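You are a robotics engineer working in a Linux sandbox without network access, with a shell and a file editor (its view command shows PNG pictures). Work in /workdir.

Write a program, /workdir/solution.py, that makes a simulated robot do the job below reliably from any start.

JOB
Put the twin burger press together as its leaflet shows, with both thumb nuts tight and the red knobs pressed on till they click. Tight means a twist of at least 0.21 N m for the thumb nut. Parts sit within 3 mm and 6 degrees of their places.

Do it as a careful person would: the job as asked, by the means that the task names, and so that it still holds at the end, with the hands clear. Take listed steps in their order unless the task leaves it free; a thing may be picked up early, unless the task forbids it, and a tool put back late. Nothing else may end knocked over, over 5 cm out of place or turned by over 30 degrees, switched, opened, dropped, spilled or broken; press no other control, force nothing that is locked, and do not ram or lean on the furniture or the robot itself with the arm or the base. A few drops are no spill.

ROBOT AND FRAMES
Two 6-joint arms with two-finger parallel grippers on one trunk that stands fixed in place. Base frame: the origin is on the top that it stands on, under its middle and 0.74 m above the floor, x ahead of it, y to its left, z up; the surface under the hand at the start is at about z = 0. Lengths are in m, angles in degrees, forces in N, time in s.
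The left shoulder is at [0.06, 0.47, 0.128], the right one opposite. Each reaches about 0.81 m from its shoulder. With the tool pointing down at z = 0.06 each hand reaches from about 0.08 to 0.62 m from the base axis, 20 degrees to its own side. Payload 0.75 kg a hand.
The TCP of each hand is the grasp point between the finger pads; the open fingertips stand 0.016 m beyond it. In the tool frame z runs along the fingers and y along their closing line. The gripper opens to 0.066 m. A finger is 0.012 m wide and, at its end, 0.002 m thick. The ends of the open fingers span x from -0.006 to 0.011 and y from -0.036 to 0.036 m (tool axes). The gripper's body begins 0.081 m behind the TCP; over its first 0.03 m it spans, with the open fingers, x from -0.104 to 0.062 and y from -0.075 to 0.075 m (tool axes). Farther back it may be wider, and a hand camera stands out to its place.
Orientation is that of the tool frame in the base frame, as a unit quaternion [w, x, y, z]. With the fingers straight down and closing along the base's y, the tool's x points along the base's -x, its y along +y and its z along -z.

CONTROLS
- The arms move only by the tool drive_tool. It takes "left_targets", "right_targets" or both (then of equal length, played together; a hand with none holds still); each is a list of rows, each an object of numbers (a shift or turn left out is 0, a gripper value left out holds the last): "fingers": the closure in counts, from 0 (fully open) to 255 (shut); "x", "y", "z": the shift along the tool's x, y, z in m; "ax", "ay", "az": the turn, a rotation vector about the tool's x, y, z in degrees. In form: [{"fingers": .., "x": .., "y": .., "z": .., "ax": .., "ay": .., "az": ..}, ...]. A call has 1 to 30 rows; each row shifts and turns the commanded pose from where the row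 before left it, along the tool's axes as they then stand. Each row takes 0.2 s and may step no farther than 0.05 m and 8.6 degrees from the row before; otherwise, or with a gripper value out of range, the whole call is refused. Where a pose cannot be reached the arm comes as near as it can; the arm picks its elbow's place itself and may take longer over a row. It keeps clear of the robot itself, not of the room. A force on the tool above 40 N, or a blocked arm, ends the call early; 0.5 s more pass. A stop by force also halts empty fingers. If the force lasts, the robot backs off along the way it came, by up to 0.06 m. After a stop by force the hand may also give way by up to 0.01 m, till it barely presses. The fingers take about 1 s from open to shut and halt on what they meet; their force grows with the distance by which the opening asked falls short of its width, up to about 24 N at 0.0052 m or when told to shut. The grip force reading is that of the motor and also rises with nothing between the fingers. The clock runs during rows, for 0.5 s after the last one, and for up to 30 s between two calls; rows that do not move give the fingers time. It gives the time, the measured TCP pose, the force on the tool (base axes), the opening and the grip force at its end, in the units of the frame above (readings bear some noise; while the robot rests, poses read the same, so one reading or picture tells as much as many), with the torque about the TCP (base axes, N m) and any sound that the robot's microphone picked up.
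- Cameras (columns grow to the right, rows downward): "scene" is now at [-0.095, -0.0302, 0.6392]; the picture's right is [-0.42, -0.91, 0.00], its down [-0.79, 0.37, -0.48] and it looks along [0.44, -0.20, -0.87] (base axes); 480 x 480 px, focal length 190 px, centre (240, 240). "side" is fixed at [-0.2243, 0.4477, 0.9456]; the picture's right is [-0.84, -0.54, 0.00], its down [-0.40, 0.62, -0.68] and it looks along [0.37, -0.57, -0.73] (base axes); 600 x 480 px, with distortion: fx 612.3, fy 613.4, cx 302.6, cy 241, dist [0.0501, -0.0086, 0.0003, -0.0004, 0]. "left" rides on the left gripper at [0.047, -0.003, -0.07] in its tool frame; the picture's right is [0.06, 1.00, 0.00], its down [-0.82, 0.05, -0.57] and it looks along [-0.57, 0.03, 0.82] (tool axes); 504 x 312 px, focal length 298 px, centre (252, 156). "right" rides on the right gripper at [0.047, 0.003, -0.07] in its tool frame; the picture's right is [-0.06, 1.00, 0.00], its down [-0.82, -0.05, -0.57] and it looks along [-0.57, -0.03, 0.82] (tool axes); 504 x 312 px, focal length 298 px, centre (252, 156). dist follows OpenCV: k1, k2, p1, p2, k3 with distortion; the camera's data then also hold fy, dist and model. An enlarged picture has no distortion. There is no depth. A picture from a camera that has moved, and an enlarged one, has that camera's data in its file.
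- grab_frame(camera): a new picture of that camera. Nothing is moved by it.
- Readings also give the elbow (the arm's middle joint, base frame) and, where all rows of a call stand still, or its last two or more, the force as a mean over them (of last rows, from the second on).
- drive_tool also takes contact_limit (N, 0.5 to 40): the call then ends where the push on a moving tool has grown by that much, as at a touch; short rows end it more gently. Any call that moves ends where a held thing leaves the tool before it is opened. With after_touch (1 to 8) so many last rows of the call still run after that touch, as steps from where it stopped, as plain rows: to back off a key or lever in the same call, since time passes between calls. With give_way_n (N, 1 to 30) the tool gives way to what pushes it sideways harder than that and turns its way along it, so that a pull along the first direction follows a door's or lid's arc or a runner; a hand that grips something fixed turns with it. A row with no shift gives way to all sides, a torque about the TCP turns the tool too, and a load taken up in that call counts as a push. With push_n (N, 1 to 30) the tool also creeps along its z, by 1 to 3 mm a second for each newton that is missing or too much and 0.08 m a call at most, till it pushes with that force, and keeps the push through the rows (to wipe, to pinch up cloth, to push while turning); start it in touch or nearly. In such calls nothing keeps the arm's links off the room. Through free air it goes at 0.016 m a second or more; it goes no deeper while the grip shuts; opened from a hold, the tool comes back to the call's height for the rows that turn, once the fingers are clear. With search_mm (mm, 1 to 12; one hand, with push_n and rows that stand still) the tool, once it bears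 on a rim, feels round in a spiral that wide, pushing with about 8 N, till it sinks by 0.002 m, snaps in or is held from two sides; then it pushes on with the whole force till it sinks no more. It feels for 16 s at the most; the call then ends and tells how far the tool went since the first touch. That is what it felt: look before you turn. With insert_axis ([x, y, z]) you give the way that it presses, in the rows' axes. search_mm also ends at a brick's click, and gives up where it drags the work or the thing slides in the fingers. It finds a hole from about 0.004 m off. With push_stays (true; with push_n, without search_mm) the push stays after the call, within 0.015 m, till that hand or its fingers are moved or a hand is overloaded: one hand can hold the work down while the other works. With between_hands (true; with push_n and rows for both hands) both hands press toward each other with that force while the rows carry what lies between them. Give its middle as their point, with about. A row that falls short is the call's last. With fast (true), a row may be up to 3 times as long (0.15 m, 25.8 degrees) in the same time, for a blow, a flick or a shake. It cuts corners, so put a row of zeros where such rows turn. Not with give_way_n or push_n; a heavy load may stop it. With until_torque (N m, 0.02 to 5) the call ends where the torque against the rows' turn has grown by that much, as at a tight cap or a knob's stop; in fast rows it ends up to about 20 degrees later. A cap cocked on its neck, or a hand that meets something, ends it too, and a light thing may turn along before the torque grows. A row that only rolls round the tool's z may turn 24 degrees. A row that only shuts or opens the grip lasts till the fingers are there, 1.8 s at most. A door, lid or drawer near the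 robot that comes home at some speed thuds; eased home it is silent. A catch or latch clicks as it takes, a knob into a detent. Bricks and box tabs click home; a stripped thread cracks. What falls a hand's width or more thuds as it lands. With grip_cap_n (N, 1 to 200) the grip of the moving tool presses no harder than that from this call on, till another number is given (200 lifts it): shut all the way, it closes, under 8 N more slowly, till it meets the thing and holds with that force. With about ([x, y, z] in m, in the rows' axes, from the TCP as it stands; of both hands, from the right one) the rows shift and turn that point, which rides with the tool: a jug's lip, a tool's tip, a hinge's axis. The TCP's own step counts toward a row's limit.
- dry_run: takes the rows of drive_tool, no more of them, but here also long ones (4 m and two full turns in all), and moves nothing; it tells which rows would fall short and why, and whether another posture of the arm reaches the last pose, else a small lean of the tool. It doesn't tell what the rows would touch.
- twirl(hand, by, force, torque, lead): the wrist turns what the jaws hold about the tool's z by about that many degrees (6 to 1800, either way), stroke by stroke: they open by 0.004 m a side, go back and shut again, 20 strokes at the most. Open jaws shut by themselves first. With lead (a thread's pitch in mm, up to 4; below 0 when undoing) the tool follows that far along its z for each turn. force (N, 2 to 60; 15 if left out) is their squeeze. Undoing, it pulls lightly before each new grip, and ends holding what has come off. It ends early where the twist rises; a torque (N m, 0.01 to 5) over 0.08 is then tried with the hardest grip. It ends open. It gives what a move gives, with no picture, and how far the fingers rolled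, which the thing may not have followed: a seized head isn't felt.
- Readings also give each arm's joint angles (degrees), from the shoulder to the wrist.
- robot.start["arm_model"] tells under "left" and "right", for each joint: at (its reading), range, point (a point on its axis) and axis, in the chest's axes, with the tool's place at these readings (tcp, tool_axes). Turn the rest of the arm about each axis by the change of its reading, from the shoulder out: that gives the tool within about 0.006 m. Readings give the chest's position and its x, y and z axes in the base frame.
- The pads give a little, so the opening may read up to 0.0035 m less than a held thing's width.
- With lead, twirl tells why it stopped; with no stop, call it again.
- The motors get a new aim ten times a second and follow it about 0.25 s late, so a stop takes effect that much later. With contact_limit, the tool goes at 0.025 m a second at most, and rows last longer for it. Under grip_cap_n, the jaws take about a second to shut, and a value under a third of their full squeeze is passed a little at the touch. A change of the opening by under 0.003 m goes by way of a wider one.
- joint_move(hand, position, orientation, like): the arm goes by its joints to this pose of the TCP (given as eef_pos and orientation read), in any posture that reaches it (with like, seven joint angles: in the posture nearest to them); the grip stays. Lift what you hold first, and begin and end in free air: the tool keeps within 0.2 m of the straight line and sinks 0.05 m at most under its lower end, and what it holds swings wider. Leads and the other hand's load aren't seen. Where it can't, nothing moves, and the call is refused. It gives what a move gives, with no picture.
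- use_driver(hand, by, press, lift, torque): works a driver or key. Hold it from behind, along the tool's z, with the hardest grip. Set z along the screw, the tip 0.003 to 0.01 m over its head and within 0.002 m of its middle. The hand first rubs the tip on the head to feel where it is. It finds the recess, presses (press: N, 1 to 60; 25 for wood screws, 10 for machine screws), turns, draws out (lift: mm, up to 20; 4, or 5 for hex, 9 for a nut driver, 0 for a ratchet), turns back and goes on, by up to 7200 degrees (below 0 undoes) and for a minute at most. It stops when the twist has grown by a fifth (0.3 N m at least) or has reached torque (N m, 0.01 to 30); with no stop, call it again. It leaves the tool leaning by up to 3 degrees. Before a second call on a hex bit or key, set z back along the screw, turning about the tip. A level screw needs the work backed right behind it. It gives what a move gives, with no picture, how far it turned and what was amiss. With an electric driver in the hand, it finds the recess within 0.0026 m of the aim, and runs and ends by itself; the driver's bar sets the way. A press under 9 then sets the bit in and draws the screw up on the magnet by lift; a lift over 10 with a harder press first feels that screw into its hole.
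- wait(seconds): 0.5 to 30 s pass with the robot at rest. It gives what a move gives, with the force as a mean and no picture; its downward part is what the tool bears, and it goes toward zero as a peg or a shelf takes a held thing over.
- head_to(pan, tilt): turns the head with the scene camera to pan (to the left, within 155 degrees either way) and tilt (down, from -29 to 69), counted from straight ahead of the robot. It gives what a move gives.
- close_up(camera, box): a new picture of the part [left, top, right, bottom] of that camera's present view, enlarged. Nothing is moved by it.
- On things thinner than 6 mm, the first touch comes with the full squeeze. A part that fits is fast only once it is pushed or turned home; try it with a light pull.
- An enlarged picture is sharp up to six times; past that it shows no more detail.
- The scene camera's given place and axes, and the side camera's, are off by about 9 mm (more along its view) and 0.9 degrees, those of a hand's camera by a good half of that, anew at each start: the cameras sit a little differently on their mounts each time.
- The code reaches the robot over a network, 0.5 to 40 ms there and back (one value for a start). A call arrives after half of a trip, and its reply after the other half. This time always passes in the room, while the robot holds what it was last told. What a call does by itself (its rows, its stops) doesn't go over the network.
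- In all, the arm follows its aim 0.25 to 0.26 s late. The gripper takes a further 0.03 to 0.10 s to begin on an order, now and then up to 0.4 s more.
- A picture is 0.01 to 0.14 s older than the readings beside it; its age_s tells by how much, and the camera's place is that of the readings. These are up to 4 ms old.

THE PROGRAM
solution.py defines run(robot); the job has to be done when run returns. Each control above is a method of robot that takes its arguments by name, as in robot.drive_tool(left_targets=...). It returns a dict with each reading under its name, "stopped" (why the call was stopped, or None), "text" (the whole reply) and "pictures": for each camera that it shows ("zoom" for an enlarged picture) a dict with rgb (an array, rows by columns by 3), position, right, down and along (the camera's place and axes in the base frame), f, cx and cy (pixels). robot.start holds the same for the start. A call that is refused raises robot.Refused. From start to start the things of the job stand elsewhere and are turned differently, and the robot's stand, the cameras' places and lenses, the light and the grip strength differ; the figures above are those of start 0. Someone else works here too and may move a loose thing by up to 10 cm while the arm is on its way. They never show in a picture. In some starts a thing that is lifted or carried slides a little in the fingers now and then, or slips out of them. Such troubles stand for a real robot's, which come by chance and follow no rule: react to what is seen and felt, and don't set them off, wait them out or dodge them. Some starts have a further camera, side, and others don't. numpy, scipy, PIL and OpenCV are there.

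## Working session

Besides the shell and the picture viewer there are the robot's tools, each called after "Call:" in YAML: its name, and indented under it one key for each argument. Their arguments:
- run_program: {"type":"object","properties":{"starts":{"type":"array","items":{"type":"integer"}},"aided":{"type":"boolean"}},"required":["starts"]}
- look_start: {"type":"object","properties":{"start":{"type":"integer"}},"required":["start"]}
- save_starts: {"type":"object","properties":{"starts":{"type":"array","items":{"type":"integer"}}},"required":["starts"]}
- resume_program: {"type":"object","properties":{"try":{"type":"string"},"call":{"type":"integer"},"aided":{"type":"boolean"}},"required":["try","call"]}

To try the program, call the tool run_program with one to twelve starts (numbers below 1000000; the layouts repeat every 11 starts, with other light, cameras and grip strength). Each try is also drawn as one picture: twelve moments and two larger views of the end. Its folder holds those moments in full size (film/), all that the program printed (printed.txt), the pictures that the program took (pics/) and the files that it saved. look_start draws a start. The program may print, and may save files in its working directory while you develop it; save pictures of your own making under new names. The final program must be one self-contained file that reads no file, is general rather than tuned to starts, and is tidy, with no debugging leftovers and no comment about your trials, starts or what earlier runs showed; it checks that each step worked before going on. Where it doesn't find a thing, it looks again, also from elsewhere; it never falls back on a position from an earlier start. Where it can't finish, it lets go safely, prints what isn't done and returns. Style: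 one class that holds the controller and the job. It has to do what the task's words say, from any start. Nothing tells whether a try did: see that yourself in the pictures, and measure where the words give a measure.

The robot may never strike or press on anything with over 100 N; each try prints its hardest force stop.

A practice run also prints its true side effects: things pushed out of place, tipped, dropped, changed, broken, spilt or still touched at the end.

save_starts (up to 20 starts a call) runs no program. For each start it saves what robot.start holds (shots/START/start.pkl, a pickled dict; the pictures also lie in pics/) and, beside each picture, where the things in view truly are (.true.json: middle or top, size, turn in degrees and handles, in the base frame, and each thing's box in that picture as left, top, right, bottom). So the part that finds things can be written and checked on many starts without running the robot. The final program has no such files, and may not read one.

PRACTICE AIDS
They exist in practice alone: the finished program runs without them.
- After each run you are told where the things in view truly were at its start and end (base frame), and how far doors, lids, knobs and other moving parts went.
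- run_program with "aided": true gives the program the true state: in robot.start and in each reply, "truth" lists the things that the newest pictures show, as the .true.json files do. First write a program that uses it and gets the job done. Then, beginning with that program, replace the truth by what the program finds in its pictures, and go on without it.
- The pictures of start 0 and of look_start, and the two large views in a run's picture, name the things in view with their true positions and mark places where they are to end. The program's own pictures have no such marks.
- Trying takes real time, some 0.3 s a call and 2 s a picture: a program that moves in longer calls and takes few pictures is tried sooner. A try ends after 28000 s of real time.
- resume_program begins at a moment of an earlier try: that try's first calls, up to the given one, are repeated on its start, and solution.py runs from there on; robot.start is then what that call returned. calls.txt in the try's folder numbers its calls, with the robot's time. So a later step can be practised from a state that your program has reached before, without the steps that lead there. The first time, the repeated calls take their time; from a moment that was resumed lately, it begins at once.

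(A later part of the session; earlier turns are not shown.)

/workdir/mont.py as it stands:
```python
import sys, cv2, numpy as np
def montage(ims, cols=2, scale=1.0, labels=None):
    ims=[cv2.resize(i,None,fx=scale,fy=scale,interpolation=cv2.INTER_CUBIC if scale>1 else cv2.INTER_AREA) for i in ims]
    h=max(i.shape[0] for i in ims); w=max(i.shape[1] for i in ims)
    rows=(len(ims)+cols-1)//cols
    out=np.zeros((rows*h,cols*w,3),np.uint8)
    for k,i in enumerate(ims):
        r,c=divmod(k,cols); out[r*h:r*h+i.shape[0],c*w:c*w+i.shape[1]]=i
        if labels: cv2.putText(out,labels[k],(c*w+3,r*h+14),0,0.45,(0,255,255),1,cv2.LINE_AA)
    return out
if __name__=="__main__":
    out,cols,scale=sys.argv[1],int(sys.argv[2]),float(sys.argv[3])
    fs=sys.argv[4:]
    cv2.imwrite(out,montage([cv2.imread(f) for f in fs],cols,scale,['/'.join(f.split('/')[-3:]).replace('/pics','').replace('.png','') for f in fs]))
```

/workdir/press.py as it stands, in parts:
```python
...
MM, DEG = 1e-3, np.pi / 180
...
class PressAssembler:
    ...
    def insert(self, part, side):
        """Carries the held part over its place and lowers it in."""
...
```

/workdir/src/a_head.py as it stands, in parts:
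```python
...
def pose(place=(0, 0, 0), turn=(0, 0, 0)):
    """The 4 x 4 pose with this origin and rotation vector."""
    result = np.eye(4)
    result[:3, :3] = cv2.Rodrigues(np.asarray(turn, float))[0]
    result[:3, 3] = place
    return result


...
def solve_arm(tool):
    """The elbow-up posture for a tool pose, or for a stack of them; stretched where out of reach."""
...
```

```bash
cd /workdir; python3 -c "
import pickle
r=pickle.load(open('runs/009_start8/raw.pkl','rb'))
for n,c,k,rep in r[:4]:
    print(n,c,list(k),rep.get('left_eef_pos'),rep.get('left_orientation'),rep['stopped'])
print(r[0][3]['text'])
for n,c,k,rep in r:
    if c=='dry_run': print(n,rep)
" | cut -c1-900; cat runs/009_start8/log.txt | cut -c1-200; head -5 runs/009_start8/calls.txt | cut -c1-300
```

```text
1 drive_tool ['left_targets'] [0.2896, -0.0059, 0.2187] [-0.004, 0.001, 1.0, 0.007] None
2 drive_tool ['right_targets'] [0.2892, -0.0054, 0.2187] [-0.004, 0.001, 1.0, 0.008] None
3 head_to ['pan', 'tilt'] [0.2892, -0.0054, 0.2188] [-0.004, 0.001, 1.0, 0.008] None
4 grab_frame ['camera'] None None None
clock: 0.9
left_eef_pos: [0.2896, -0.0059, 0.2187]
left_orientation: [-0.004, 0.001, 1.0, 0.007]
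left_contact_force: [0.7, -1.1, 0.3]
left_ft_torque: [-0.01, -0.02, -0.02]
left_grip_width: 0.066
left_gripper_force: 0.1
left_joint angles: [64.2, 49.6, 0.0, 12.2, 0.1, 119.1, 64.1]
left_elbow: [0.1759, 0.2289, 0.2771]
left hand out of reach, approached as far as the arm can: row 2 (row 2: the arm is stretched; short by 0.007 m and 0.0 degrees)
right_eef_pos: [0.3956, -0.4701, 0.2155]
right_orientation: [-0.004, -0.003, 1.0, -0.002]
right_contact_force: [0.3, 0.1, 0.8]
right_ft_torque: [0.02, 0.09, -0.01]
right_grip_width: 0.066
right_gripper_force: 0.0
right_joint angles: [0.1, -4.1, 0.0, 97.2, -0.2, 87.5, -0.2]
right_elbow: [0.098, -0.4699, 0.4321]
left joints allow a turn about the tool's z of: [240.0, -110.0]
chest position: [-0.0001, 0.0, 0.128]
chest axes: [[1.0, 0.0, 0.0], [0.0, 1.0, 0.0], [0.0, 0.0, 1.0]]
head pan, tilt: [-28.7, 58.7]
17 {'stopped': None, 'text': 'every row is in reach', 'every row is in reach': ''}
21 {'stopped': None, 'text': 'every row is in reach', 'every row is in reach': ''}
25 {'stopped': None, 'text': 'every row is in reach', 'every row is in reach': ''}
29 {'stopped': None, 'text': 'every row is in reach', 'every row is in reach': ''}
33 {'stopped': None, 'text': 'every row is in reach', 'every row is in reach': ''}
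37 {'stopped': None, 'text': 'every row is in reach', 'every row is in reach': ''}
41 {'stopped': None, 'text': 'right hand would fall short: row 1, 2, 3, 4, 5 (row 1: the arm would meet the other arm; short by 0.01 m and 7.0 degrees; no clear posture reaches the last pose from here; it does with the tool turned by [15.0, 3.0, 0.0] degrees about the base axes)', 'right hand would fall short': 'row 1, 2, 3, 4, 5 (row 1: the arm would meet the other arm; short by 0.01 m and 7.0 degrees; no clear posture reaches the last pose from here; it does with the tool turned by [15.0, 3.0, 0.0] degrees about the base axes)'}
   0    0.0  >> survey
   2    3.1   move 6 to [ 340. -440.  270.] err [ 0.9  0.1 -0.5] dq [-0.02  0.31 -0.19  0.02  0.12 -0.13] F [ 0.3  0.4 -0.1]
  10    4.1   fit#1 base 0.82 at [ 194.  -114.2   -0. ] d [ 5.1  1.7 -0. ] tilt [0. 0.]
  10    4.1   fit#2 bridge 0.99 at [  66.9 -296.7    0. ] d [0.4 0.3 0. ] tilt [0. 0.]
  10    4.1   fit#3 plunger 0.80 at [ 290.7 -365.3    0. ] d [ 5.9 -3.4  0. ] tilt [-0.  0.]
  10    4.1   fit#4 plunger 0.77 at [ 206.6 -549.3    0. ] d [ 1.1 -5.1  0. ] tilt [-0.  0.]
  10    4.1   fit#5 disc 0.90 at [276.8  -0.9  -0. ] d [ 6.4  6.6 -0. ] tilt [ 0. -0.]
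  10    4.1   fit#6 disc 0.88 at [ 409.2 -188.5    0. ] d [8.9 0.7 0. ] tilt [0. 0.]
  10    4.1   fit#7 ring 0.92 at [ 411.5 -343.9    0. ] d [ 2.5 -1.5  0. ] tilt [-0.  0.]
  10    4.1   fit#8 ring 0.91 at [366.7 -33.6   0. ] d [4.6 5.  0. ] tilt [-0. -0.]
  10    4.1   fit#9 nut 0.91 at [ 175.  -451.1   -0. ] d [-2.9 -3.3 -0. ] tilt [ 0. -0.]
  10    4.1   fit#10 nut 0.86 at [ 431.  -452.8   -0. ] d [ 4.3 -5.  -0. ] tilt [ 0. -0.]
  10    4.1   fit#11 knob 0.97 at [ 158.9 -360.    -0. ] d [-3.  -1.1 -0. ] tilt [-0. -0.]
  10    4.1   fit#12 knob 0.96 at [ 274.9 -288.5   -0. ] d [ 0.9 -1.  -0. ] tilt [-0.  0.]
  10    4.1  >> calibrate
  11    9.5   grip 24 -> 24.3
  14   11.1   grip 66 -> 66.0
  16   11.1   fit#13 fingers 0.96 at [ 339.8 -439.4  270.6] d [-0.  0.  0.] tilt [-0.1  0.1] in hand [ 0.  0. -0.]
  17   11.1   choose q [ 73.4   8.7  80.4  -0.   90.9 142.9] lean 0 room 4.78
  18   17.8   move 28 to [175.7 -82.5 220. ] err [ 1.1 -0.6 -5.3] dq [ 0.18  0.44  0.42 -0.72 -0.14  0.53] F [-0.1 -3.4 -0.6]
  21   17.8   choose q [ 85.6  -0.2  94.  -10.   85.4  85.8] lean 10 room 2.99
  22   22.1   move 13 to [ 122.3 -113.   211.6] err [ 0.4  1.6 -1.8] dq [-0.09  0.59 -0.38  0.1   0.18  0.03] F [0.5 4.7 1.9]
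  25   22.1   choose q [ 70.5  11.   77.4   0.  101.6  -0. ] lean 10 room 5.05
  26   26.8   move 18 to [ 187.3 -111.   222.7] err [ 0.4 -3.5  4.6] dq [-0.1  -0.96  0.39 -0.24  0.07  1.01] F [ -2.2 -10.1   0.2]
  29   26.8   choose q [ 70.5 -26.7 123.9   0.   62.9  -0. ] lean 20 room 1.06
  30   30.0   move 11 to [ 155.1 -202.   197.6] err [-0.5  1.5  1.2] dq [ 0.22  0.21 -0.37 -0.05  0.14 -1.04] F [2.  2.4 2. ]
  33   30.0   choose q [ 75.4   6.5  83.4  -9.1  94.3 -65.4] lean 10 room 3.12
  34   34.3   move 14 to [ 185.7 -111.5  222.7] err [-0.9  0.3 -3.2] dq [ 0.02  0.1   0.45  0.24 -0.42 -0.23] F [-0.4 -4.  -2. ]
  37   34.3   choose q [  67.6    8.7   80.4    0.    90.9 -142.9] lean 0 room 5.90
  38   38.8   move 17 to [214.4 -96.2 220. ] err [0.9 1.4 1.1] dq [ 0.04  0.35 -0.68 -0.16  0.35  0.24] F [-0.9 -2.3 -0.7]
  40   38.8   fit#14 base 0.87 at [ 199.3 -101.6   -0. ] d [12.4 10.9 -0. ] tilt [ 0.1 -0. ]
  40   38.8   fit#15 base 0.88 at [ 201.9 -101.8   -0. ] d [ 2.7 -0.2 -0. ] tilt [ 0.2 -0.1]
  40   38.8  >> fit_part ring 1
  40   38.8   >> take ring
  41   38.8    DRY ow 1: the arm would meet the other arm; short by 0.01 m and 7.0 degrees; no clear posture reaches the last pose from here; it does with the tool turned by [15.0, 3.0, 0.0] degrees a
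  41   38.8    choose q [54.6 47.5 53.2 -0.  79.3  0. ] lean 0 room 1.67
  42   42.0    grip 66 -> 66.0
  44   45.9    move 29 to [382.  -16.4 103. ] err [-153.6  -45.9  102.5] dq [  12.5   -29.42   29.79    0.93   -0.3  -113.26] F [-11.9  -7.4  -3.6]
  45   45.9    fit#16 ring 0.00 at [380.3 -18.9   0. ] d [0. 0. 0.] tilt [-0. -0.]
  45   45.9    !! take the ring is not where it was
  45   45.9   !! fit_part the ring is not where it was
  45   45.9  Traceback (most recent call last):
  File "/workdir/dev/wrap.py", line 61, in run
    try: A.assemble()
         ~~~~~~~~~~^^
  File "/workdir/press.py", line 1007, in assemble
    self.fit_part(kind, side)
    ~~~~~~~~~~~~~^^^^^^^^^^^^
  File "/workdir/dev/wrap.py", line 53, in f
    try: return getattr(super(Dev,s),name)(*a,**k)
                ~~~~~~~~~~~~~~~~~~~~~~~~~~^^^^^^^^
  File "/workdir/press.py", line 977, in fit_part
    self.take(part)
    ~~~~~~~~~^^^^^^
  File "/workdir/dev/wrap.py", line 53, in f
    try: return getattr(super(Dev,s),name)(*a,**k)
                ~~~~~~~~~~~~~~~~~~~~~~~~~~^^^^^^^^
  File "/workdir/press.py", line 867, in take
    raise RuntimeError(f"the {part.kind} is not where it was")
RuntimeError: the ring is not where it was

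  45   45.9  errors [ 1.1 -0.1  0.2  0.1  0.1  2.6] [-0.5 -1.2  5.3] wall -0.6445000000000047 real 51.6539032459259
1 0.9 s drive_tool
2 3.1 s drive_tool
3 4.1 s head_to
4 4.2 s grab_frame
5 4.2 s close_up
```

```bash
cd /workdir; sed -n '331,$p' runs/009_start7/log.txt | grep -v "move 1 to" | sed 's/ dq \[[^]]*\]//' | cut -c1-230 | awk '/fit_part bridge/{f=1} f' | head -230
```

```text
 367  432.2  >> fit_part bridge 1
 367  432.2   >> take bridge
 368  432.2    choose q [ 58.5  -0.7 135.2   0.   45.5 -32. ] lean 0 room 1.24
 369  433.9    grip 66 -> 65.3
 370  436.7    move 9 to [ 200.8 -239.8   81. ] err [ 1.7  0.9 -0.7] F [0.  0.1 1. ]
 371  436.7    fit#108 bridge 1.00 at [ 201.6 -241.2   -0. ] d [0.8 1.6 0. ] tilt [-0. -0.]
 372  439.3    move 8 to [ 201.6 -238.2   38. ] err [ 0.8 -0.4  0.9] F [0.9 0.1 1.9]
 373  439.3    fit#109 bridge 1.00 at [ 201.4 -241.4    0. ] d [-0.2 -0.1  0. ] tilt [-0. -0.]
 374  441.0    grip 46 -> 46.2
 380  448.6    move 5 to [ 201.4 -238.4   21.5] err [0.6 0.8 1.7] F [-0.2  0.3  1.7]
 381  450.6    move 5 to [ 201.4 -238.4   18.5] err [ 0.   0.1 -0.3] F [0.2 0.4 1.2]
 382  451.9    grip 0 -> 27.4
 383  454.2    move 7 to [ 201.3 -238.4   52.4] err [-2.9 -1.  -1.8] F [-0.2  0.1 -4.5]
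 384  454.2    fit#110 bridge 1.00 at [ 198.4 -241.8   32.7] d [ 0.3  0.5 -0.5] tilt [ 0.3 -0.1] in hand [ 2.4 -0.3 17.9]
 384  454.2   >> insert bridge 1
 385  454.2    choose q [ 40.8  -0.9 116.8   0.4  64.5 -42.8] lean 1 room 1.79
 386  457.8    move 12 to [ 304.  -257.7  174.4] err [-0.8  0.1  1.9] F [-2.9 -1.  -2.2]
 388  457.8    fit#111 bridge 0.99 at [ 302.9 -260.3  159. ] d [-0.1 -0.5  0.6] tilt [ 0.2 -0.3] in hand [ 2.9 -0.2 17.3]
 388  457.8    fit#112 base 1.00 at [ 303.9 -260.    -0. ] d [0. 0. 0.] tilt [ 0.  -0.1]
 388  457.8    fit#113 plunger 0.00 at [ 309.1 -223.4   26.8] d [0. 0. 0.] tilt [-0.  -0.2]
 388  457.8    fit#114 plunger 0.00 at [ 299.8 -295.6   26.8] d [0. 0. 0.] tilt [-0.2  0.1]
 389  460.2    move 6 to [ 304.1 -257.4  150.8] err [ 0.5 -0.5 -0.5] F [-1.1 -0.7 -0.9]
 391  460.2    fit#115 bridge 0.98 at [ 304.4 -260.6  132.9] d [ 0.1  0.1 -0.1] tilt [-0.1  0. ] in hand [ 2.8 -0.2 17.4]
 391  460.2    fit#116 base 1.00 at [ 304.  -259.9   -0. ] d [ 0.1  0.  -0. ] tilt [ 0.  -0.1]
 391  460.2    fit#117 plunger 0.00 at [ 309.2 -223.4   26.8] d [0. 0. 0.] tilt [-0.  -0.2]
 391  460.2    fit#118 plunger 0.00 at [ 299.9 -295.6   26.8] d [0. 0. 0.] tilt [-0.2  0.1]
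 392  462.6    move 6 to [ 304.3 -257.5  141.9] err [0.5 0.5 2.5] F [-0.9  0.1 -0.5]
 396  468.3    move 7 to [ 304.3 -257.5  132.4] err [-0.7  0.1  0.6] F [-1.1 -0.1  0. ]
 396  468.3    miss [0.8 0.6 0.2]
 397  470.9    move 8 to [ 304.2 -257.5  121.9] err [1.2 0.9 1.3] F [ 0.1 -0.5  0.4]
 397  470.9    miss [1.7 1.3 0.4]
 398  473.2    move 7 to [ 304.2 -257.4  113.4] err [0.3 1.3 0.4] F [-0.9  0.4  0.1]
 398  473.2    miss [1.3 0.4 0.3]
 399  476.4    move 11 to [ 304.2 -257.4   95.9] err [-0.6 -0.2  2.1] F [-0.5 -0.5 11.9]
 399  476.4    miss [0.6 2.1 0.2]
 400  476.4    fit#119 bridge 0.92 at [ 303.3 -260.7   81.3] d [-0.1 -0.4  0.7] tilt [0.4 0.1] in hand [ 3.2 -0.2 16.7]
 400  476.4    fit#120 base 1.00 at [ 303.5 -259.7   -0. ] d [-0.5  0.2  0. ] tilt [ 0.  -0.1]
 400  476.4    miss [1.4 1.4 0.6]
 400  476.4   >> let_go bridge base
 401  477.6    grip 40 -> 40.6
 402  480.2    move 8 to [ 304.  -258.8  138.1] err [-0.5 -1.1 -5.4] F [ 0.   0.3 -2.1]
 403  480.2   fit#121 bridge 0.97 at [ 304.1 -260.5   80.4] d [ 0.6 -0.6  0.5] tilt [ 0.1 -0.1]
 403  480.2  >> fit_part nut 1
 403  480.2   >> take nut
 404  480.2    choose q [ 17.2  16.3 109.9   0.   53.8 -20. ] lean 0 room 1.18
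 405  481.7    grip 66 -> 66.0
 406  484.6    move 10 to [ 426.5 -356.8   86. ] err [ 0.8 -4.2  4.4] F [-3.2 -0.9  0.1]
 408  484.6    fit#122 nut 0.94 at [ 423.5 -358.     0. ] d [-2.6 -0.9  0. ] tilt [0. 0.]
 409  487.4    move 8 to [ 423.9 -357.7   43. ] err [ 2.   1.6 -1.3] F [-0.7  0.2  1.8]
 411  487.4    fit#123 nut 0.98 at [ 423.6 -357.8    0. ] d [0.1 0.2 0. ] tilt [0. 0.]
 412  488.7    grip 48 -> 47.9
 415  492.9    move 5 to [ 424.  -357.5   25. ] err [0.  0.8 1.8] F [0.3 0.5 2. ]
 416  494.9    move 5 to [ 424.  -357.5   22. ] err [ 0.4 -0.9 -1.4] F [0.5 0.1 1.1]
 417  496.2    grip 0 -> 29.0
 418  498.5    move 7 to [ 423.3 -358.7   54.4] err [-2.2 -0.4 -2.8] F [ 0.  -0.2 -2.5]
 420  498.5    fit#124 nut 0.96 at [ 420.9 -359.4   32.2] d [-1.  -0.8 -0. ] tilt [1.  0.6] in hand [ 0.1 -0.  19.5]
 420  498.5   >> insert nut 1
 421  498.5    choose q [ 49.5   9.3  98.9   0.   72.1 129. ] lean 0 room 1.83
 423  506.4    move 30 to [ 313.8 -172.4  157.1] err [-2.3  1.6 -1.1] F [ 0.6  0.2 -1.8]
 425  506.4    fit#125 nut 0.95 at [ 311.3 -170.8  136.6] d [-0.1 -0.  -0. ] tilt [0.5 0.2] in hand [ 0.1 -0.1 19.5]
 425  506.4    fit#126 base 0.81 at [ 303.8 -259.3   -0. ] d [0.1 0.2 0. ] tilt [ 0.  -0.1]
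 426  508.6    move 5 to [ 314.2 -172.2  134.1] err [ 1.4 -0.8  4.1] F [0.  1.7 2. ]
 428  508.6    fit#127 nut 0.92 at [ 315.6 -173.   118.8] d [ 0. -0. -0.] tilt [-0.6 -0.2] in hand [ 0.1 -0.1 19.5]
 428  508.6    fit#128 base 0.90 at [ 303.8 -259.3   -0. ] d [ 0.  0. -0.] tilt [ 0.  -0.1]
 429  511.2    move 7 to [ 314.2 -172.1  125.1] err [ 0.5  0.2 -0.9] F [ 0.  -0.1  0.9]
 435  518.7    move 4 to [ 314.2 -172.1  118.1] err [ 0.9 -0.   3. ] F [-0.1  0.3  1.2]
 435  518.7    miss [0.9 3.  0.2]
 437  518.7    fit#129 nut 0.96 at [ 315.  -171.9  101.9] d [0.  0.2 0.2] tilt [-0.2 -0.5] in hand [ 0.3 -0.1 19.2]
 437  518.7    fit#130 base 0.97 at [ 303.6 -259.3   -0. ] d [-0.2  0.  -0. ] tilt [ 0.  -0.1]
 437  518.7    miss [1.1 0.8 0.5]
 437  518.7   >> tighten nut
 438  581.3    CALL twirl {'hand': 'right', 'by': 1800, 'force': 15, 'torque': 0.3, 'lead': 1.25} None fingers rolled: 920.0 | strokes: 6
 439  581.3    fit#131 base 0.81 at [ 303.6 -259.4   -0. ] d [-0.  -0.1 -0. ] tilt [ 0.  -0.1]
 440  642.8    CALL twirl {'hand': 'right', 'by': 1800, 'force': 15, 'torque': 0.3, 'lead': 1.25} None fingers rolled: 910.0 | strokes: 6
 441  642.8    fit#132 base 0.56 at [ 303.6 -259.4   -0. ] d [ 0. -0.  0.] tilt [ 0.  -0.1]
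 442  710.9    CALL twirl {'hand': 'right', 'by': 1800, 'force': 15, 'torque': 0.3, 'lead': 1.25} the twist at the wrist rose to the torque asked for fingers rolled: 442.0 | strokes: 5 | stopped: the twist at the wrist rose to the
 443  710.9    fit#133 base 0.51 at [ 303.6 -259.4   -0. ] d [ 0. -0. -0.] tilt [ 0.  -0.1]
 443  710.9   >> let_go nut base
 444  712.3    grip 42 -> 41.9
 445  714.8    move 8 to [ 310.5 -171.2  158.6] err [ 0.9  0.7 -4.5] F [-0.8 -0.6 -2.4]
 447  714.8   fit#134 nut 0.94 at [ 309.9 -171.6   90.6] d [-3.9  0.6  0.4] tilt [-0.7  0.4]
 447  714.8  >> fit_part nut -1
 447  714.8   >> take nut
 448  714.8    choose q [ 11.4 -22.9 156.1   0.   46.8  -0. ] lean 0 room 1.08
 449  716.5    grip 66 -> 66.0
 450  720.9    move 17 to [ 213.7 -439.1   86. ] err [-0.4  0.9  1.9] F [2.8 0.8 0.4]
 452  720.9    fit#135 nut 0.95 at [ 210.1 -437.1    0. ] d [-3.1  2.1  0. ] tilt [ 0. -0.]
 453  723.6    move 8 to [ 210.6 -437.    43. ] err [ 0.2  1.  -1.7] F [-1.  -0.6  2.8]
 455  723.6    fit#136 nut 0.99 at [ 209.7 -437.1    0. ] d [-0.4 -0.1  0. ] tilt [ 0. -0.]
 456  724.9    grip 48 -> 47.9
 459  729.2    move 5 to [ 210.2 -437.    25. ] err [1.2 1.6 1.8] F [ 1.  -1.2  2.5]
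 460  731.1    move 5 to [ 210.2 -437.    22. ] err [-0.7 -0.8 -0.4] F [0.5 0.3 2.3]
 461  732.5    grip 0 -> 28.7
 462  734.8    move 7 to [ 209.4 -437.8   56.4] err [ 1.1 -0.2 -0.6] F [ 1.  -0.1 -3.8]
 464  734.8    fit#137 nut 0.97 at [ 210.7 -438.2   34.5] d [-0.2 -0.1  0.1] tilt [ 0.1 -0.2] in hand [ 0.1 -0.  21.3]
 464  734.8   >> insert nut -1
 465  734.8    choose q [ 27.8 -14.5 126.3  -0.1  67.5 -37.4] lean 1 room 2.08
 466  739.6    move 15 to [ 293.1 -347.4  158.6] err [-1.9 -1.8  0.1] F [-1.9 -2.2 -1.9]
 468  739.6    fit#138 nut 0.91 at [ 291.3 -349.2  137.5] d [-0.  0.  0.] tilt [ 0.3 -0.2] in hand [ 0.1 -0.  21.2]
 468  739.6    fit#139 base 0.98 at [ 303.3 -259.8   -0. ] d [-0.1 -0.1 -0. ] tilt [-0.  -0.1]
 469  741.9    move 5 to [ 293.6 -347.5  135.6] err [ 0.9 -0.2  1.9] F [0.2 0.  1.6]
 471  741.9    fit#140 nut 0.94 at [ 294.8 -347.8  116.1] d [-0.  0. -0.] tilt [ 0.  -0.2] in hand [ 0.   0.  21.3]
 471  741.9    fit#141 base 0.96 at [ 303.3 -259.8   -0. ] d [0. 0. 0.] tilt [-0.  -0.1]
 472  744.3    move 6 to [ 293.6 -347.5  126.6] err [0.3 0.9 0.3] F [-0.8  0.1  1.2]
 478  752.0    move 5 to [ 293.6 -347.5  119.6] err [1.4 1.4 3.7] F [-0.4  0.1 10.8]
 478  752.0    miss [2.1 3.7 0.3]
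 480  752.0    fit#142 nut 0.93 at [ 295.4 -346.3  102. ] d [-0.1 -0.2  0. ] tilt [0.1 0.8] in hand [ 0.2  0.  21.2]
 480  752.0    fit#143 base 0.97 at [ 303.2 -259.9   -0. ] d [-0.1 -0.1  0. ] tilt [-0.  -0.1]
 480  752.0    miss [2.1 1.1 0.9]
 481  754.0    move 4 to [ 293.4 -347.8  135.6] err [-1.2 -0.1 -3.6] F [ 0.3  0.5 -2.7]
 483  754.0    fit#144 nut 0.94 at [ 292.7 -347.9  110.7] d [-0.1 -0.2 -0. ] tilt [0.4 1.3] in hand [ 0.4  0.  21.2]
 483  754.0    fit#145 base 0.98 at [ 303.2 -260.    -0. ] d [-0.  -0.1 -0. ] tilt [ 0.  -0.1]
 484  756.0    move 4 to [ 293.3 -348.2  126.6] err [ 0.9 -0.1  2. ] F [2.4 1.  0.7]
 490  763.8    move 6 to [ 293.3 -348.2  119.6] err [1.3 1.2 1.4] F [-2.1  0.1  6.5]
 490  763.8    miss [1.9 1.4 0.4]
 492  763.8    fit#146 nut 0.99 at [ 294.8 -347.2   99.6] d [-0.4 -0.8 -0.1] tilt [2.6 5. ] in hand [ 1.3  0.1 21.3]
 492  763.8    fit#147 base 0.99 at [ 303.  -259.8   -0. ] d [-0.1  0.2  0. ] tilt [ 0.  -0.1]
 492  763.8    miss [ 1.3 -1.   5.7]
 493  765.8    move 4 to [ 292.5 -349.3  135.6] err [ 0.2 -0.6 -1.9] F [3.  0.8 0.2]
 495  765.8    fit#148 nut 0.99 at [ 293.6 -348.4  112.6] d [-0.2 -0.3  0.2] tilt [1.1 1. ] in hand [ 1.7  0.1 21.1]
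 495  765.8    fit#149 base 0.96 at [ 302.9 -259.9   -0. ] d [-0.2 -0.1 -0. ] tilt [ 0.  -0.1]
 496  768.0    move 5 to [ 292.1 -349.4  126.3] err [-0.7  0.1  0.5] F [3.3 2.4 0.5]
 502  775.9    move 6 to [ 292.1 -349.4  119.3] err [ 1.  -0.1  1.8] F [-3.3 -1.4  7.2]
 502  775.9    miss [1.1 1.8 0.2]
 505  775.9    fit#150 nut 0.99 at [ 294.4 -347.7  100.2] d [-0.  -0.1  0.1] tilt [-0.2 -0.1] in hand [ 1.7  0.1 21. ]
 505  775.9    fit#151 base 0.96 at [ 302.6 -260.3   -0. ] d [-0.3 -0.4 -0. ] tilt [ 0.  -0.1]
 505  775.9    miss [ 1.5 -0.4  0.3]
 505  775.9   >> tighten nut
 506  839.8    CALL twirl {'hand': 'right', 'by': 1800, 'force': 15, 'torque': 0.3, 'lead': 1.25} None fingers rolled: 1100.0 | strokes: 7
 507  839.8    fit#152 base 0.89 at [ 302.5 -260.1   -0. ] d [-0.1  0.1  0. ] tilt [ 0.  -0.1]
 508  900.5    CALL twirl {'hand': 'right', 'by': 1800, 'force': 15, 'torque': 0.3, 'lead': 1.25} None fingers rolled: 900.0 | strokes: 6
 509  900.5    fit#153 base 0.93 at [ 302.4 -260.2   -0. ] d [-0.1 -0.  -0. ] tilt [ 0.  -0.1]
 510  955.4    CALL twirl {'hand': 'right', 'by': 1800, 'force': 15, 'torque': 0.3, 'lead': 1.25} the twist at the wrist rose to the torque asked for fingers rolled: 396.0 | strokes: 6 | stopped: the twist at the wrist rose to the
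 511  955.4    fit#154 base 0.89 at [ 302.5 -260.2   -0. ] d [ 0. -0. -0.] tilt [ 0.  -0.1]
 511  955.4   >> let_go nut base
 512  956.4    grip 42 -> 41.6
 513  958.9    move 8 to [ 291.3 -350.2  158.9] err [-1.  -1.  -2.1] F [ 0.5  0.  -1.6]
 515  958.9   fit#155 nut 0.96 at [ 293.  -348.1   90.3] d [-0.  -0.3  0.5] tilt [0. 0.]
 515  958.9  >> fit_part knob 1
 515  958.9   >> take knob
 516  958.9    choose q [ 26.6  17.7 106.   -0.   56.2   0. ] lean 0 room 1.47
 517  960.5    grip 66 -> 66.0
 518  963.5    move 10 to [ 415.4 -292.3   97. ] err [-0.2  0.3 -0.7] F [-2.3 -2.3 -0.9]
 520  963.5    fit#156 knob 0.99 at [ 413.  -295.1   -0. ] d [ 0.3 -1.5 -0. ] tilt [-0. -0.]
 521  966.3    move 8 to [ 415.7 -293.8   54. ] err [ 2.2 -0.4  0.9] F [ 0.8 -0.2  1.8]
 523  966.3    fit#157 knob 0.93 at [ 412.5 -294.9   -0. ] d [-0.5  0.2  0. ] tilt [-0.  0.]
 524  967.6    grip 50 -> 50.2
 530  975.4    move 6 to [ 415.2 -293.6   32. ] err [1.1 1.9 0.2] F [1.  1.  2.5]
 531  977.2    move 4 to [ 415.2 -293.6   29. ] err [-0.6 -0.4 -0.1] F [-0.8 -0.1  0.8]
 532  978.5    grip 0 -> 30.4
 533  980.9    move 7 to [ 414.7 -294.4   63.8] err [ 0.1 -0.7 -3.8] F [-0.2 -0.1 -2. ]
 535  980.9    fit#158 knob 0.96 at [ 412.4 -296.2   32.4] d [-0.2 -0.2  1.2] tilt [ 0.  -0.1] in hand [ 2.5 -0.1 27.6]
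 535  980.9   >> insert knob 1
 536  980.9    choose q [ 44.2  -0.3 106.7   0.5  73.2 123.5] lean 1 room 2.50
 538  988.6    move 30 to [ 307.8 -226.7  184.1] err [-2.1  0.   1.3] F [1.3 1.7 0.9]
 542  988.6    fit#159 knob 0.97 at [ 304.9 -223.3  158.4] d [-0.3  0.6  0.5] tilt [ 0.8 -1.2] in hand [ 3.1 -0.3 27.1]
 542  988.6    fit#160 base 0.92 at [ 302.  -260.4   -0. ] d [-0.4 -0.2  0. ] tilt [ 0.  -0.1]
 542  988.6    fit#161 plunger 0.91 at [ 305.4 -224.6   26.9] d [-1.4 -0.8  0.1] tilt [-0.  -0.1]
 542  988.6    fit#162 plunger 0.64 at [ 298.2 -296.3   27.3] d [0.5 0.1 0.5] tilt [-0.2  0. ]
 543  991.3    move 5 to [ 305.9 -227.6  160.7] err [-0.4 -0.3  1.9] F [0.2 0.5 1.7]
 547  991.3    fit#163 knob 0.96 at [ 304.8 -224.8  135.4] d [-0.2  0.2 -0. ] tilt [ 0.8 -0.9] in hand [ 3.3 -0.4 27.1]
 547  991.3    fit#164 base 0.92 at [ 301.5 -260.6   -0. ] d [-0.1  0.  -0. ] tilt [ 0.  -0.1]
 547  991.3    fit#165 plunger 0.84 at [ 305.5 -224.8   26.9] d [ 0.  -0.2 -0. ] tilt [-0.  -0.1]
 547  991.3    fit#166 plunger 0.65 at [ 298.2 -296.3   27.4] d [0.  0.1 0. ] tilt [-0.2  0. ]
 548  994.1    move 6 to [ 305.7 -227.6  151.7] err [ 0.3 -0.6  1.6] F [-0.3  0.   1. ]
 554 1002.2    move 7 to [ 305.7 -227.6  140.2] err [0.2 0.9 6.3] F [-3.9 -1.3  8.9]
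 554 1002.2    miss [1.1 6.3 0.4]
 556 1002.2    fit#167 knob 1.00 at [ 305.6 -223.9  119.2] d [-0.1 -0.1 -0.1] tilt [ 0.3 -0.5] in hand [ 3.3 -0.6 27.2]
 556 1002.2    fit#168 base 0.93 at [ 301.4 -260.4   -0. ] d [-0.1  0.2  0. ] tilt [ 0.  -0.1]
 556 1002.2    miss [0.8 3.4 0.4]
 557 1004.2    move 4 to [ 305.6 -227.3  160.9] err [ 0.2  0.5 -6.8] F [ 1.4  0.  -3. ]
 561 1004.2    fit#169 knob 1.00 at [ 305.6 -224.3  126.4] d [-0.  -0.1 -0.3] tilt [ 0.3 -0.1] in hand [ 3.2 -0.6 27.5]
 561 1004.2    fit#170 base 0.90 at [ 301.4 -260.4   -0. ] d [0. 0. 0.] tilt [ 0.  -0.1]
 561 1004.2    fit#171 plunger 0.71 at [ 305.4 -224.8   27. ] d [-0.  -0.2  0.1] tilt [-0. -0.]
 561 1004.2    fit#172 plunger 0.67 at [ 297.9 -296.2   27.6] d [-0.1 -0.   0.1] tilt [-0.2  0. ]
 562 1006.4    move 3 to [ 305.4 -227.5  152.2] err [ 0.7 -1.   1.8] F [2.5 3.6 1. ]
 568 1014.9    move 9 to [ 305.4 -227.5  140.7] err [-0.4  1.   2. ] F [-1.   1.   1.1]
 568 1014.9    miss [1.1 2.  0.2]
 570 1014.9    fit#173 knob 1.00 at [ 304.7 -223.9  114.9] d [-0.1 -0.  -0.1] tilt [ 0.4 -0.4] in hand [ 3.3 -0.7 27.6]
 570 1014.9    fit#174 base 0.94 at [ 301.1 -260.3   -0. ] d [-0.3  0.2  0. ] tilt [ 0.  -0.1]
 570 1014.9    miss [ 0.9 -1.   0.5]
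 570 1014.9   >> press_on knob
 571 1018.0    CALL drive_tool {'push_n': 25} None right joints allow a turn about the tool's z of: [50.0, -300.0] | heard: snap
 571 1018.0   >> let_go knob base
 572 1019.2    grip 44 -> 44.6
 573 1021.7    move 8 to [ 305.7 -225.5  174.2] err [  1.3  -1.7 -19.1] F [ 0.8 -0.6 -3.2]
 575 1021.7   fit#175 knob 0.93 at [ 304.8 -224.5  111.7] d [-0.   0.2  2.6] tilt [0.  0.5]
 575 1021.7  >> fit_part knob -1
 575 1021.7   >> take knob
 576 1021.7    choose q [-31.3 -12.6 145.7   0.   47.  -89.2] lean 0 room 1.14
 577 1023.1    grip 66 -> 66.0
 579 1033.0    move 42 to [ 240.9 -580.1   97. ] err [ 3.8 -0.7  5.3] F [ 2.2 -2.  -0.5]
 581 1033.0    fit#176 knob 0.99 at [ 233.9 -580.8   -0. ] d [-5.5  1.9 -0. ] tilt [-0.  0.]
 582 1036.0    move 9 to [ 235.5 -578.2   54. ] err [ 0.6 -1.  -0.2] F [-0.4  0.5  1.5]
 584 1036.0    fit#177 knob 0.95 at [ 234.  -581.3   -0. ] d [ 0.1 -0.6 -0. ] tilt [-0.  0.]
 585 1037.3    grip 50 -> 50.2
 586 1039.6    move 7 to [ 235.6 -578.8   32. ] err [ 0.3 -1.  -1.1] F [ 0.5 -1.   2.1]
 587 1041.4    move 4 to [ 235.6 -578.8   29. ] err [-0.2 -0.2  0.6] F [0.  0.3 1.8]
 588 1042.7    grip 0 -> 30.4
 589 1045.0    move 7 to [ 235.5 -578.9   64.3] err [-0.2  2.6 -0.6] F [ 0.4  0.2 -2.9]
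 591 1045.0    fit#178 knob 1.00 at [ 234.4 -578.4   34. ] d [ 0.4  0.3 -0.3] tilt [-0.7 -0.2] in hand [ 2.3 -0.2 29.7]
 591 1045.0   >> insert knob -1
 592 1045.0    choose q [ 36.5  -9.1 116.2  -0.   73.3 -25.6] lean 0 room 2.56
 593 1049.7    move 17 to [ 298.5 -293.5  186.1] err [ 0.  -2.8 -1.9] F [-1.7 -1.7 -2. ]
 598 1049.7    fit#179 knob 0.96 at [ 296.3 -299.2  154.8] d [-0.1 -0.4  0.1] tilt [2.  1.4] in hand [ 2.7 -0.2 29.5]
 598 1049.7    fit#180 base 0.97 at [ 301.5 -259.8   -0. ] d [0.3 0.3 0. ] tilt [ 0.  -0.1]
 598 1049.7    fit#181 plunger 0.00 at [ 305.3 -224.2   27. ] d [0. 0. 0.] tilt [-0.  -0.1]
 598 1049.7    fit#182 plunger 0.00 at [ 298.1 -295.6   27.7] d [0. 0. 0.] tilt [-0.2  0. ]
 599 1052.3    move 5 to [ 298.9 -293.4  163. ] err [-0.8 -1.9 -0.6] F [3. 2. 0.]
 604 1052.3    fit#183 knob 0.99 at [ 296.9 -297.7  132.9] d [-0.2 -0.   0.1] tilt [0.4 0.4] in hand [ 2.8 -0.1 29.4]
 604 1052.3    fit#184 base 0.99 at [ 301.4 -259.8   -0. ] d [-0.   0.1  0. ] tilt [ 0.  -0.1]
 604 1052.3    fit#185 plunger 0.00 at [ 305.4 -224.1   27. ] d [0. 0. 0.] tilt [-0.  -0.1]
 604 1052.3    fit#186 plunger 0.87 at [ 298.1 -295.7   27.5] d [ 0.1 -0.2 -0.2] tilt [-0.2  0.1]
 605 1055.1    move 5 to [ 298.8 -293.5  153.9] err [-0.1  2.  -0. ] F [0.4 0.  1.4]
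 611 1063.2    move 7 to [ 298.8 -293.5  142.4] err [ 0.1 -0.6  2.3] F [-1.5 -0.7  1.5]
 611 1063.2    miss [0.8 2.4 0.3]
 613 1063.2    fit#187 knob 0.96 at [ 297.8 -296.2  115.1] d [-0.1  0.2 -0.2] tilt [ 0.1 -0. ] in hand [ 2.7  0.1 29.6]
 613 1063.2    fit#188 base 1.00 at [ 301.4 -259.6   -0. ] d [-0.1  0.2  0. ] tilt [ 0.  -0.1]
 613 1063.2    miss [ 0.8 -1.   0.1]
 613 1063.2   >> press_on knob
 614 1066.4    CALL drive_tool {'push_n': 25} None right joints allow a turn about the tool's z of: [200.0, -140.0] | heard: snap
 614 1066.4   >> let_go knob base
 615 1067.5    grip 44 -> 44.6
 616 1070.2    move 9 to [ 299.2 -292.4  173.7] err [ -0.1  -2.2 -17. ] F [-0.1  0.6 -1.4]
 618 1070.2   fit#189 knob 0.92 at [ 297.4 -294.6  111.4] d [-0.2  1.   2.5] tilt [-0.  0.]
 619 1074.0  move 11 to [ 340. -440.  270.] err [-0.5  1.3  1.3] F [-0.1 -0.5 -3. ]
 619 1074.0  errors [-1.1 -0.   0.3 -3.5  2.6  0.8] [-2.7  2.8 -0.1] wall -0.6625000000000041 real 1732.793422460556
```

View /workdir/runs/009_start7/film.png

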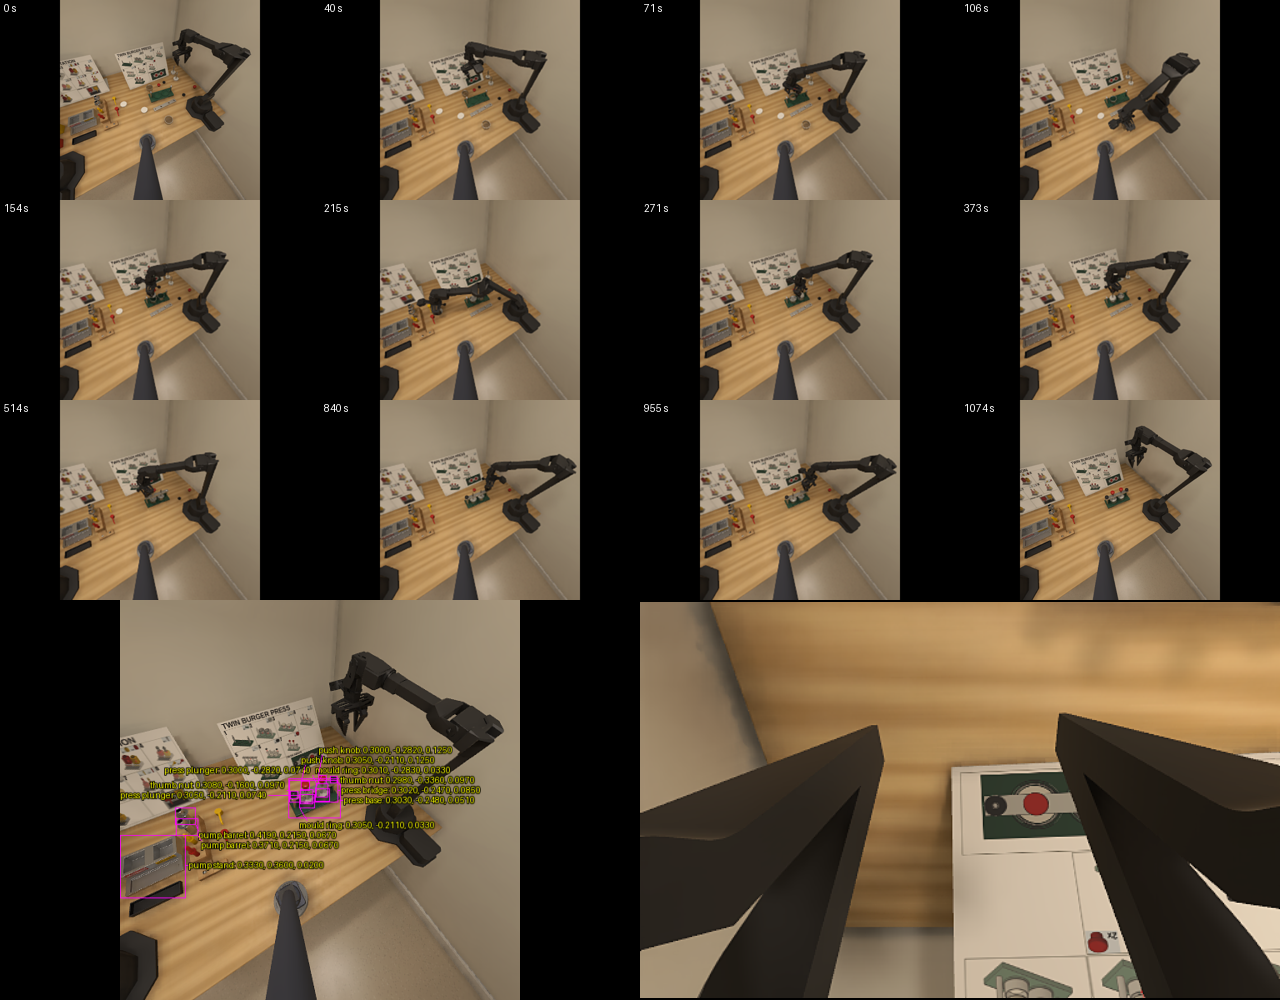

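```bash
cd /workdir; cat > dev/m1.py <<'EOF'
import sys;sys.path.insert(0,'/workdir/dev')
from off import *
def tool(r):
    w,x,y,z=r['right_orientation'];return pose(r['right_eef_pos'],Rotation.from_quat([x,y,z,w]).as_rotvec())
def load(run):
    raw=pickle.load(open(run+'/raw.pkl','rb'));out=[];aim=None;last=None
    for n,c,k,r in raw:
        if 'right_eef_pos' not in r: continue
        if aim is None: aim=tool(r);last=r;first=True;continue
        if c=='drive_tool' and 'right_targets' in k:
            aims=[aim]
            for row in k['right_targets']:
                aims.append(aims[-1]@pose([row.get(a,0) for a in 'xyz'],np.array([row.get(a,0) for a in('ax','ay','az')])*DEG))
            aim=aims[-1]
            out.append(SimpleNamespace(n=n,aims=solve_arm(np.array(aims)),q0=solve_arm(tool(last)),q=solve_arm(tool(r)),r=r,k=k,dt=r['clock']-last['clock'],qr=np.array(r['right_joint angles'])[[0,1,3,4,5,6]]))
        if r['stopped'] or c=='twirl' or 'push_n' in k: aim=tool(r)
        last=r
    return out
if __name__=='__main__':
    D=load('runs/009_start7')
    for d in D[8:60]:
        print(d.n,len(d.aims)-1,'daim',(d.aims[-1]-d.aims[0])/DEG,'dq',(d.q-d.q0)/DEG,'lag',(d.aims[-1]-d.q)/DEG)
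EOF
python3 dev/m1.py
```

```text
41 2 daim [0. 0. 0. 0. 0. 0.] dq [-0.02  0.1  -0.18  0.    0.08 -0.02] lag [-0.77  1.28  0.49  0.99 -0.59 -0.77]
42 30 daim [  2.55  18.82  -3.49   3.71 -18.16 143.98] dq [  2.    18.71  -3.41   3.72 -18.06 143.28] lag [-0.22  1.4   0.41  0.98 -0.69 -0.07]
43 1 daim [0. 0. 0. 0. 0. 0.] dq [ 0.01  0.02 -0.01 -0.   -0.01  0.01] lag [-0.23  1.38  0.42  0.98 -0.68 -0.08]
46 10 daim [-0.39  2.56  5.3  -0.07 -7.33  0.  ] dq [-0.19  2.39  4.93 -0.13 -7.47  0.49] lag [-0.42  1.54  0.8   1.04 -0.54 -0.57]
49 2 daim [0. 0. 0. 0. 0. 0.] dq [-0.03  0.06 -0.01  0.04  0.06  0.06] lag [-0.4   1.48  0.81  1.   -0.6  -0.63]
50 3 daim [ 0.28  0.06 -0.01  0.05 -0.15 -0.84] dq [ 0.06  0.02  0.14  0.02 -0.13 -0.79] lag [-0.18  1.53  0.65  1.03 -0.61 -0.68]
51 3 daim [ 0.    0.   -0.    0.   -0.31  0.6 ] dq [ 0.17  0.19 -0.11 -0.14 -0.07  0.7 ] lag [-0.35  1.33  0.77  1.17 -0.85 -0.78]
52 3 daim [-0.39  0.   -0.   -0.01 -0.14 -0.7 ] dq [-0.14 -0.06  0.17 -0.06 -0.3  -0.49] lag [-0.6   1.39  0.6   1.22 -0.68 -0.99]
53 9 daim [-0.04  1.98  1.57  0.21 -3.53  0.02] dq [-0.26  2.04  0.9   0.15 -3.18 -0.25] lag [-0.38  1.34  1.27  1.28 -1.04 -0.73]
54 8 daim [ 0.47  0.19  0.89  0.06 -0.82  0.62] dq [ 0.24  0.03  1.39  0.07 -1.33  0.38] lag [-0.14  1.51  0.77  1.27 -0.53 -0.48]
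55 2 daim [0. 0. 0. 0. 0. 0.] dq [-0.04 -0.03  0.08  0.13 -0.09  0.11] lag [-0.11  1.54  0.69  1.14 -0.44 -0.6 ]
56 9 daim [-0.08 -4.5  -3.13  0.1   5.69  0.13] dq [ 0.06 -1.84 -2.7   0.03  5.43  0.35] lag [-0.25 -1.12  0.26  1.21 -0.17 -0.81]
59 30 daim [  7.14 -17.98  22.11   0.1   -3.34 102.95] dq [  7.21 -20.73  22.54   0.13  -3.34 102.72] lag [-0.31  1.63 -0.17  1.18 -0.17 -0.59]
60 2 daim [0. 0. 0. 0. 0. 0.] dq [ 0.05  0.04 -0.05 -0.09 -0.14  0.08] lag [-0.36  1.59 -0.12  1.27 -0.03 -0.67]
62 8 daim [-0.03  3.25  2.81 -0.64 -4.31  0.05] dq [ 0.19  3.67  1.43 -0.61 -3.63  0.29] lag [-0.57  1.18  1.25  1.24 -0.72 -0.92]
64 8 daim [-0.52  0.35  1.59  0.69 -2.45 -0.81] dq [-0.58  0.33  1.74  0.37 -2.34 -0.58] lag [-0.51  1.19  1.1   1.57 -0.82 -1.15]
65 3 daim [ 0.55 -0.    0.    0.02 -0.34  0.64] dq [ 0.25  0.04  0.06  0.02 -0.58  0.22] lag [-0.22  1.15  1.04  1.57 -0.58 -0.73]
66 3 daim [ 0.    0.    0.   -0.    0.38  0.05] dq [-0.01  0.01  0.04  0.13 -0.02  0.33] lag [-0.21  1.14  1.01  1.44 -0.18 -1.02]
67 3 daim [-0.29  0.   -0.   -0.01  0.08 -0.78] dq [ 0.02 -0.06  0.15 -0.12 -0.11 -0.33] lag [-0.53  1.2   0.86  1.55  0.   -1.47]
68 9 daim [ 0.06  1.16  0.44 -0.05 -1.62  0.08] dq [-0.05  1.17  0.12  0.08 -0.91 -0.31] lag [-0.42  1.19  1.18  1.42 -0.7  -1.08]
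70 2 daim [0. 0. 0. 0. 0. 0.] dq [-0.06  0.15  0.24 -0.02 -0.28 -0.07] lag [-0.35  1.03  0.94  1.43 -0.42 -1.01]
71 11 daim [-0.15 -6.43 -5.12 -0.08  9.77 -0.01] dq [ 0.02 -4.6  -4.46 -0.09  9.49 -0.09] lag [-0.51 -0.79  0.28  1.44 -0.15 -0.94]
75 2 daim [0. 0. 0. 0. 0. 0.] dq [ 0.   -0.11  0.04  0.07 -0.15 -0.04] lag [-0.51 -0.68  0.23  1.37  0.   -0.9 ]
76 30 daim [ 39.64 -14.72  14.38   0.81  -0.7  -93.78] dq [ 39.84 -14.22  14.57  -0.27  -0.64 -92.53] lag [-0.72 -1.18  0.04  2.46 -0.05 -2.15]
77 6 daim [ 3.93 -0.06 -0.21  0.04  0.16 -9.27] dq [ 4.11  0.   -0.17 -0.04 -0.01 -9.48] lag [-0.89 -1.24  0.01  2.54  0.12 -1.95]
80 10 daim [-0.75  7.47  4.05  0.25 -9.34 -0.83] dq [-1.18  5.33  3.81  0.12 -9.01 -0.82] lag [-0.47  0.89  0.25  2.66 -0.21 -1.96]
83 2 daim [0. 0. 0. 0. 0. 0.] dq [-0.06  0.06  0.05  0.11 -0.02 -0.13] lag [-0.41  0.84  0.2   2.55 -0.19 -1.83]
84 3 daim [ 0.64  0.05  0.05  0.13 -0.49 -0.14] dq [ 0.56  0.25  0.11 -0.11 -0.29  0.04] lag [-0.33  0.63  0.14  2.79 -0.4  -2.01]
85 3 daim [-0.32  0.01  0.    0.01 -0.48  0.46] dq [-0.24  0.1  -0.07  0.04 -0.69  0.13] lag [-0.41  0.53  0.21  2.76 -0.19 -1.68]
86 3 daim [ 0.42 -0.01 -0.   -0.01  0.55 -0.42] dq [ 0.19 -0.05  0.24  0.11 -0.11 -0.2 ] lag [-0.19  0.57 -0.03  2.64  0.47 -1.89]
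87 9 daim [ 0.12  3.53  1.6  -0.45 -4.9   0.53] dq [-0.02  3.39  1.43 -0.41 -4.34  0.19] lag [-0.06  0.71  0.14  2.61 -0.08 -1.56]
88 7 daim [ 0.05  0.54  0.42  0.61 -0.92  0.03] dq [ 0.51  0.66  0.2  -0.02 -0.57  0.98] lag [-0.52  0.59  0.35  3.23 -0.43 -2.51]
89 2 daim [0. 0. 0. 0. 0. 0.] dq [-0.05  0.04  0.03  0.23 -0.07 -0.21] lag [-0.47  0.54  0.33  3.   -0.36 -2.29]
90 9 daim [-0.24 -6.09 -3.65  0.07  7.85 -0.09] dq [-0.04 -4.58 -2.95  0.26  7.23 -0.32] lag [-0.66 -0.96 -0.37  2.81  0.26 -2.07]
93 19 daim [-52.     3.44  -5.87  -1.25   5.5   -5.04] dq [-52.27   1.07  -7.12   0.98   6.4   -6.77] lag [-0.4   1.42  0.88  0.57 -0.64 -0.34]
95 8 daim [ 0.65  2.46  2.91 -0.99 -5.48  0.98] dq [ 0.51  2.23  3.18 -1.08 -5.52  1.24] lag [-0.27  1.66  0.61  0.66 -0.6  -0.6 ]
97 7 daim [-0.39  1.17  0.61  0.73 -1.79 -0.72] dq [-0.37  1.18  0.62  0.14 -2.13 -0.56] lag [-0.28  1.65  0.6   1.25 -0.26 -0.76]
98 3 daim [ 0.63 -0.    0.    0.01  0.6   0.73] dq [0.42 0.16 0.12 0.23 0.47 0.65] lag [-0.07  1.49  0.49  1.03 -0.13 -0.68]
99 3 daim [-0.45  0.   -0.   -0.01 -0.67 -0.91] dq [-0.13  0.13  0.   -0.01 -0.69 -0.65] lag [-0.39  1.37  0.48  1.04 -0.11 -0.94]
100 3 daim [-0.05  0.   -0.   -0.01  0.48  0.48] dq [-0.09 -0.05  0.11  0.04  0.05  0.14] lag [-0.35  1.42  0.38  0.99  0.32 -0.6 ]
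101 9 daim [ 0.04  1.04  0.66 -0.01 -1.93  0.03] dq [-0.01  1.14  0.2   0.   -1.09  0.07] lag [-0.3   1.33  0.83  0.99 -0.52 -0.64]
103 2 daim [0. 0. 0. 0. 0. 0.] dq [ 0.02 -0.04  0.16  0.08 -0.37 -0.08] lag [-0.32  1.37  0.67  0.9  -0.15 -0.56]
104 11 daim [-0.04 -7.19 -5.56 -0.01 10.6   0.05] dq [ 0.21 -5.73 -4.67  0.02 10.26  0.21] lag [-0.56 -0.09 -0.22  0.87  0.19 -0.72]
108 2 daim [0. 0. 0. 0. 0. 0.] dq [ 0.05 -0.03 -0.06 -0.17  0.    0.13] lag [-0.61 -0.06 -0.16  1.03  0.18 -0.85]
109 16 daim [ 29.98  26.27 -30.35  -0.25   5.09   5.49] dq [ 29.72  25.97 -31.06  -1.05   5.34   5.99] lag [-0.36  0.24  0.55  1.84 -0.07 -1.35]
112 9 daim [-0.33  2.73  4.54  1.15 -7.3  -0.96] dq [-0.41  2.3   4.05  0.98 -6.74 -1.19] lag [-0.28  0.67  1.05  2.   -0.63 -1.12]
115 2 daim [0. 0. 0. 0. 0. 0.] dq [ 0.    0.09 -0.08 -0.04  0.14  0.03] lag [-0.29  0.58  1.12  2.05 -0.77 -1.14]
116 3 daim [ 0.42  0.09 -0.08 -0.03 -0.24  0.83] dq [ 0.27  0.13  0.04  0.05 -0.11  0.75] lag [-0.14  0.53  1.01  1.97 -0.9  -1.06]
117 3 daim [-0.4   0.01  0.   -0.   -0.4  -0.71] dq [-0.08 -0.02  0.11 -0.05 -0.6  -0.08] lag [-0.45  0.56  0.9   2.02 -0.7  -1.69]
118 8 daim [ 0.09  1.55  0.74 -0.55 -2.05 -0.04] dq [-0.1   1.49  0.9  -0.44 -2.48 -0.43] lag [-0.25  0.62  0.73  1.91 -0.27 -1.31]
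119 6 daim [ 0.43  0.33  0.03  0.6  -0.03  0.75] dq [ 0.38  0.13  0.07  0.3  -0.    0.62] lag [-0.2   0.82  0.69  2.21 -0.3  -1.18]
120 2 daim [0. 0. 0. 0. 0. 0.] dq [ 0.07  0.24 -0.03  0.04  0.05  0.05] lag [-0.27  0.58  0.73  2.17 -0.34 -1.23]
```

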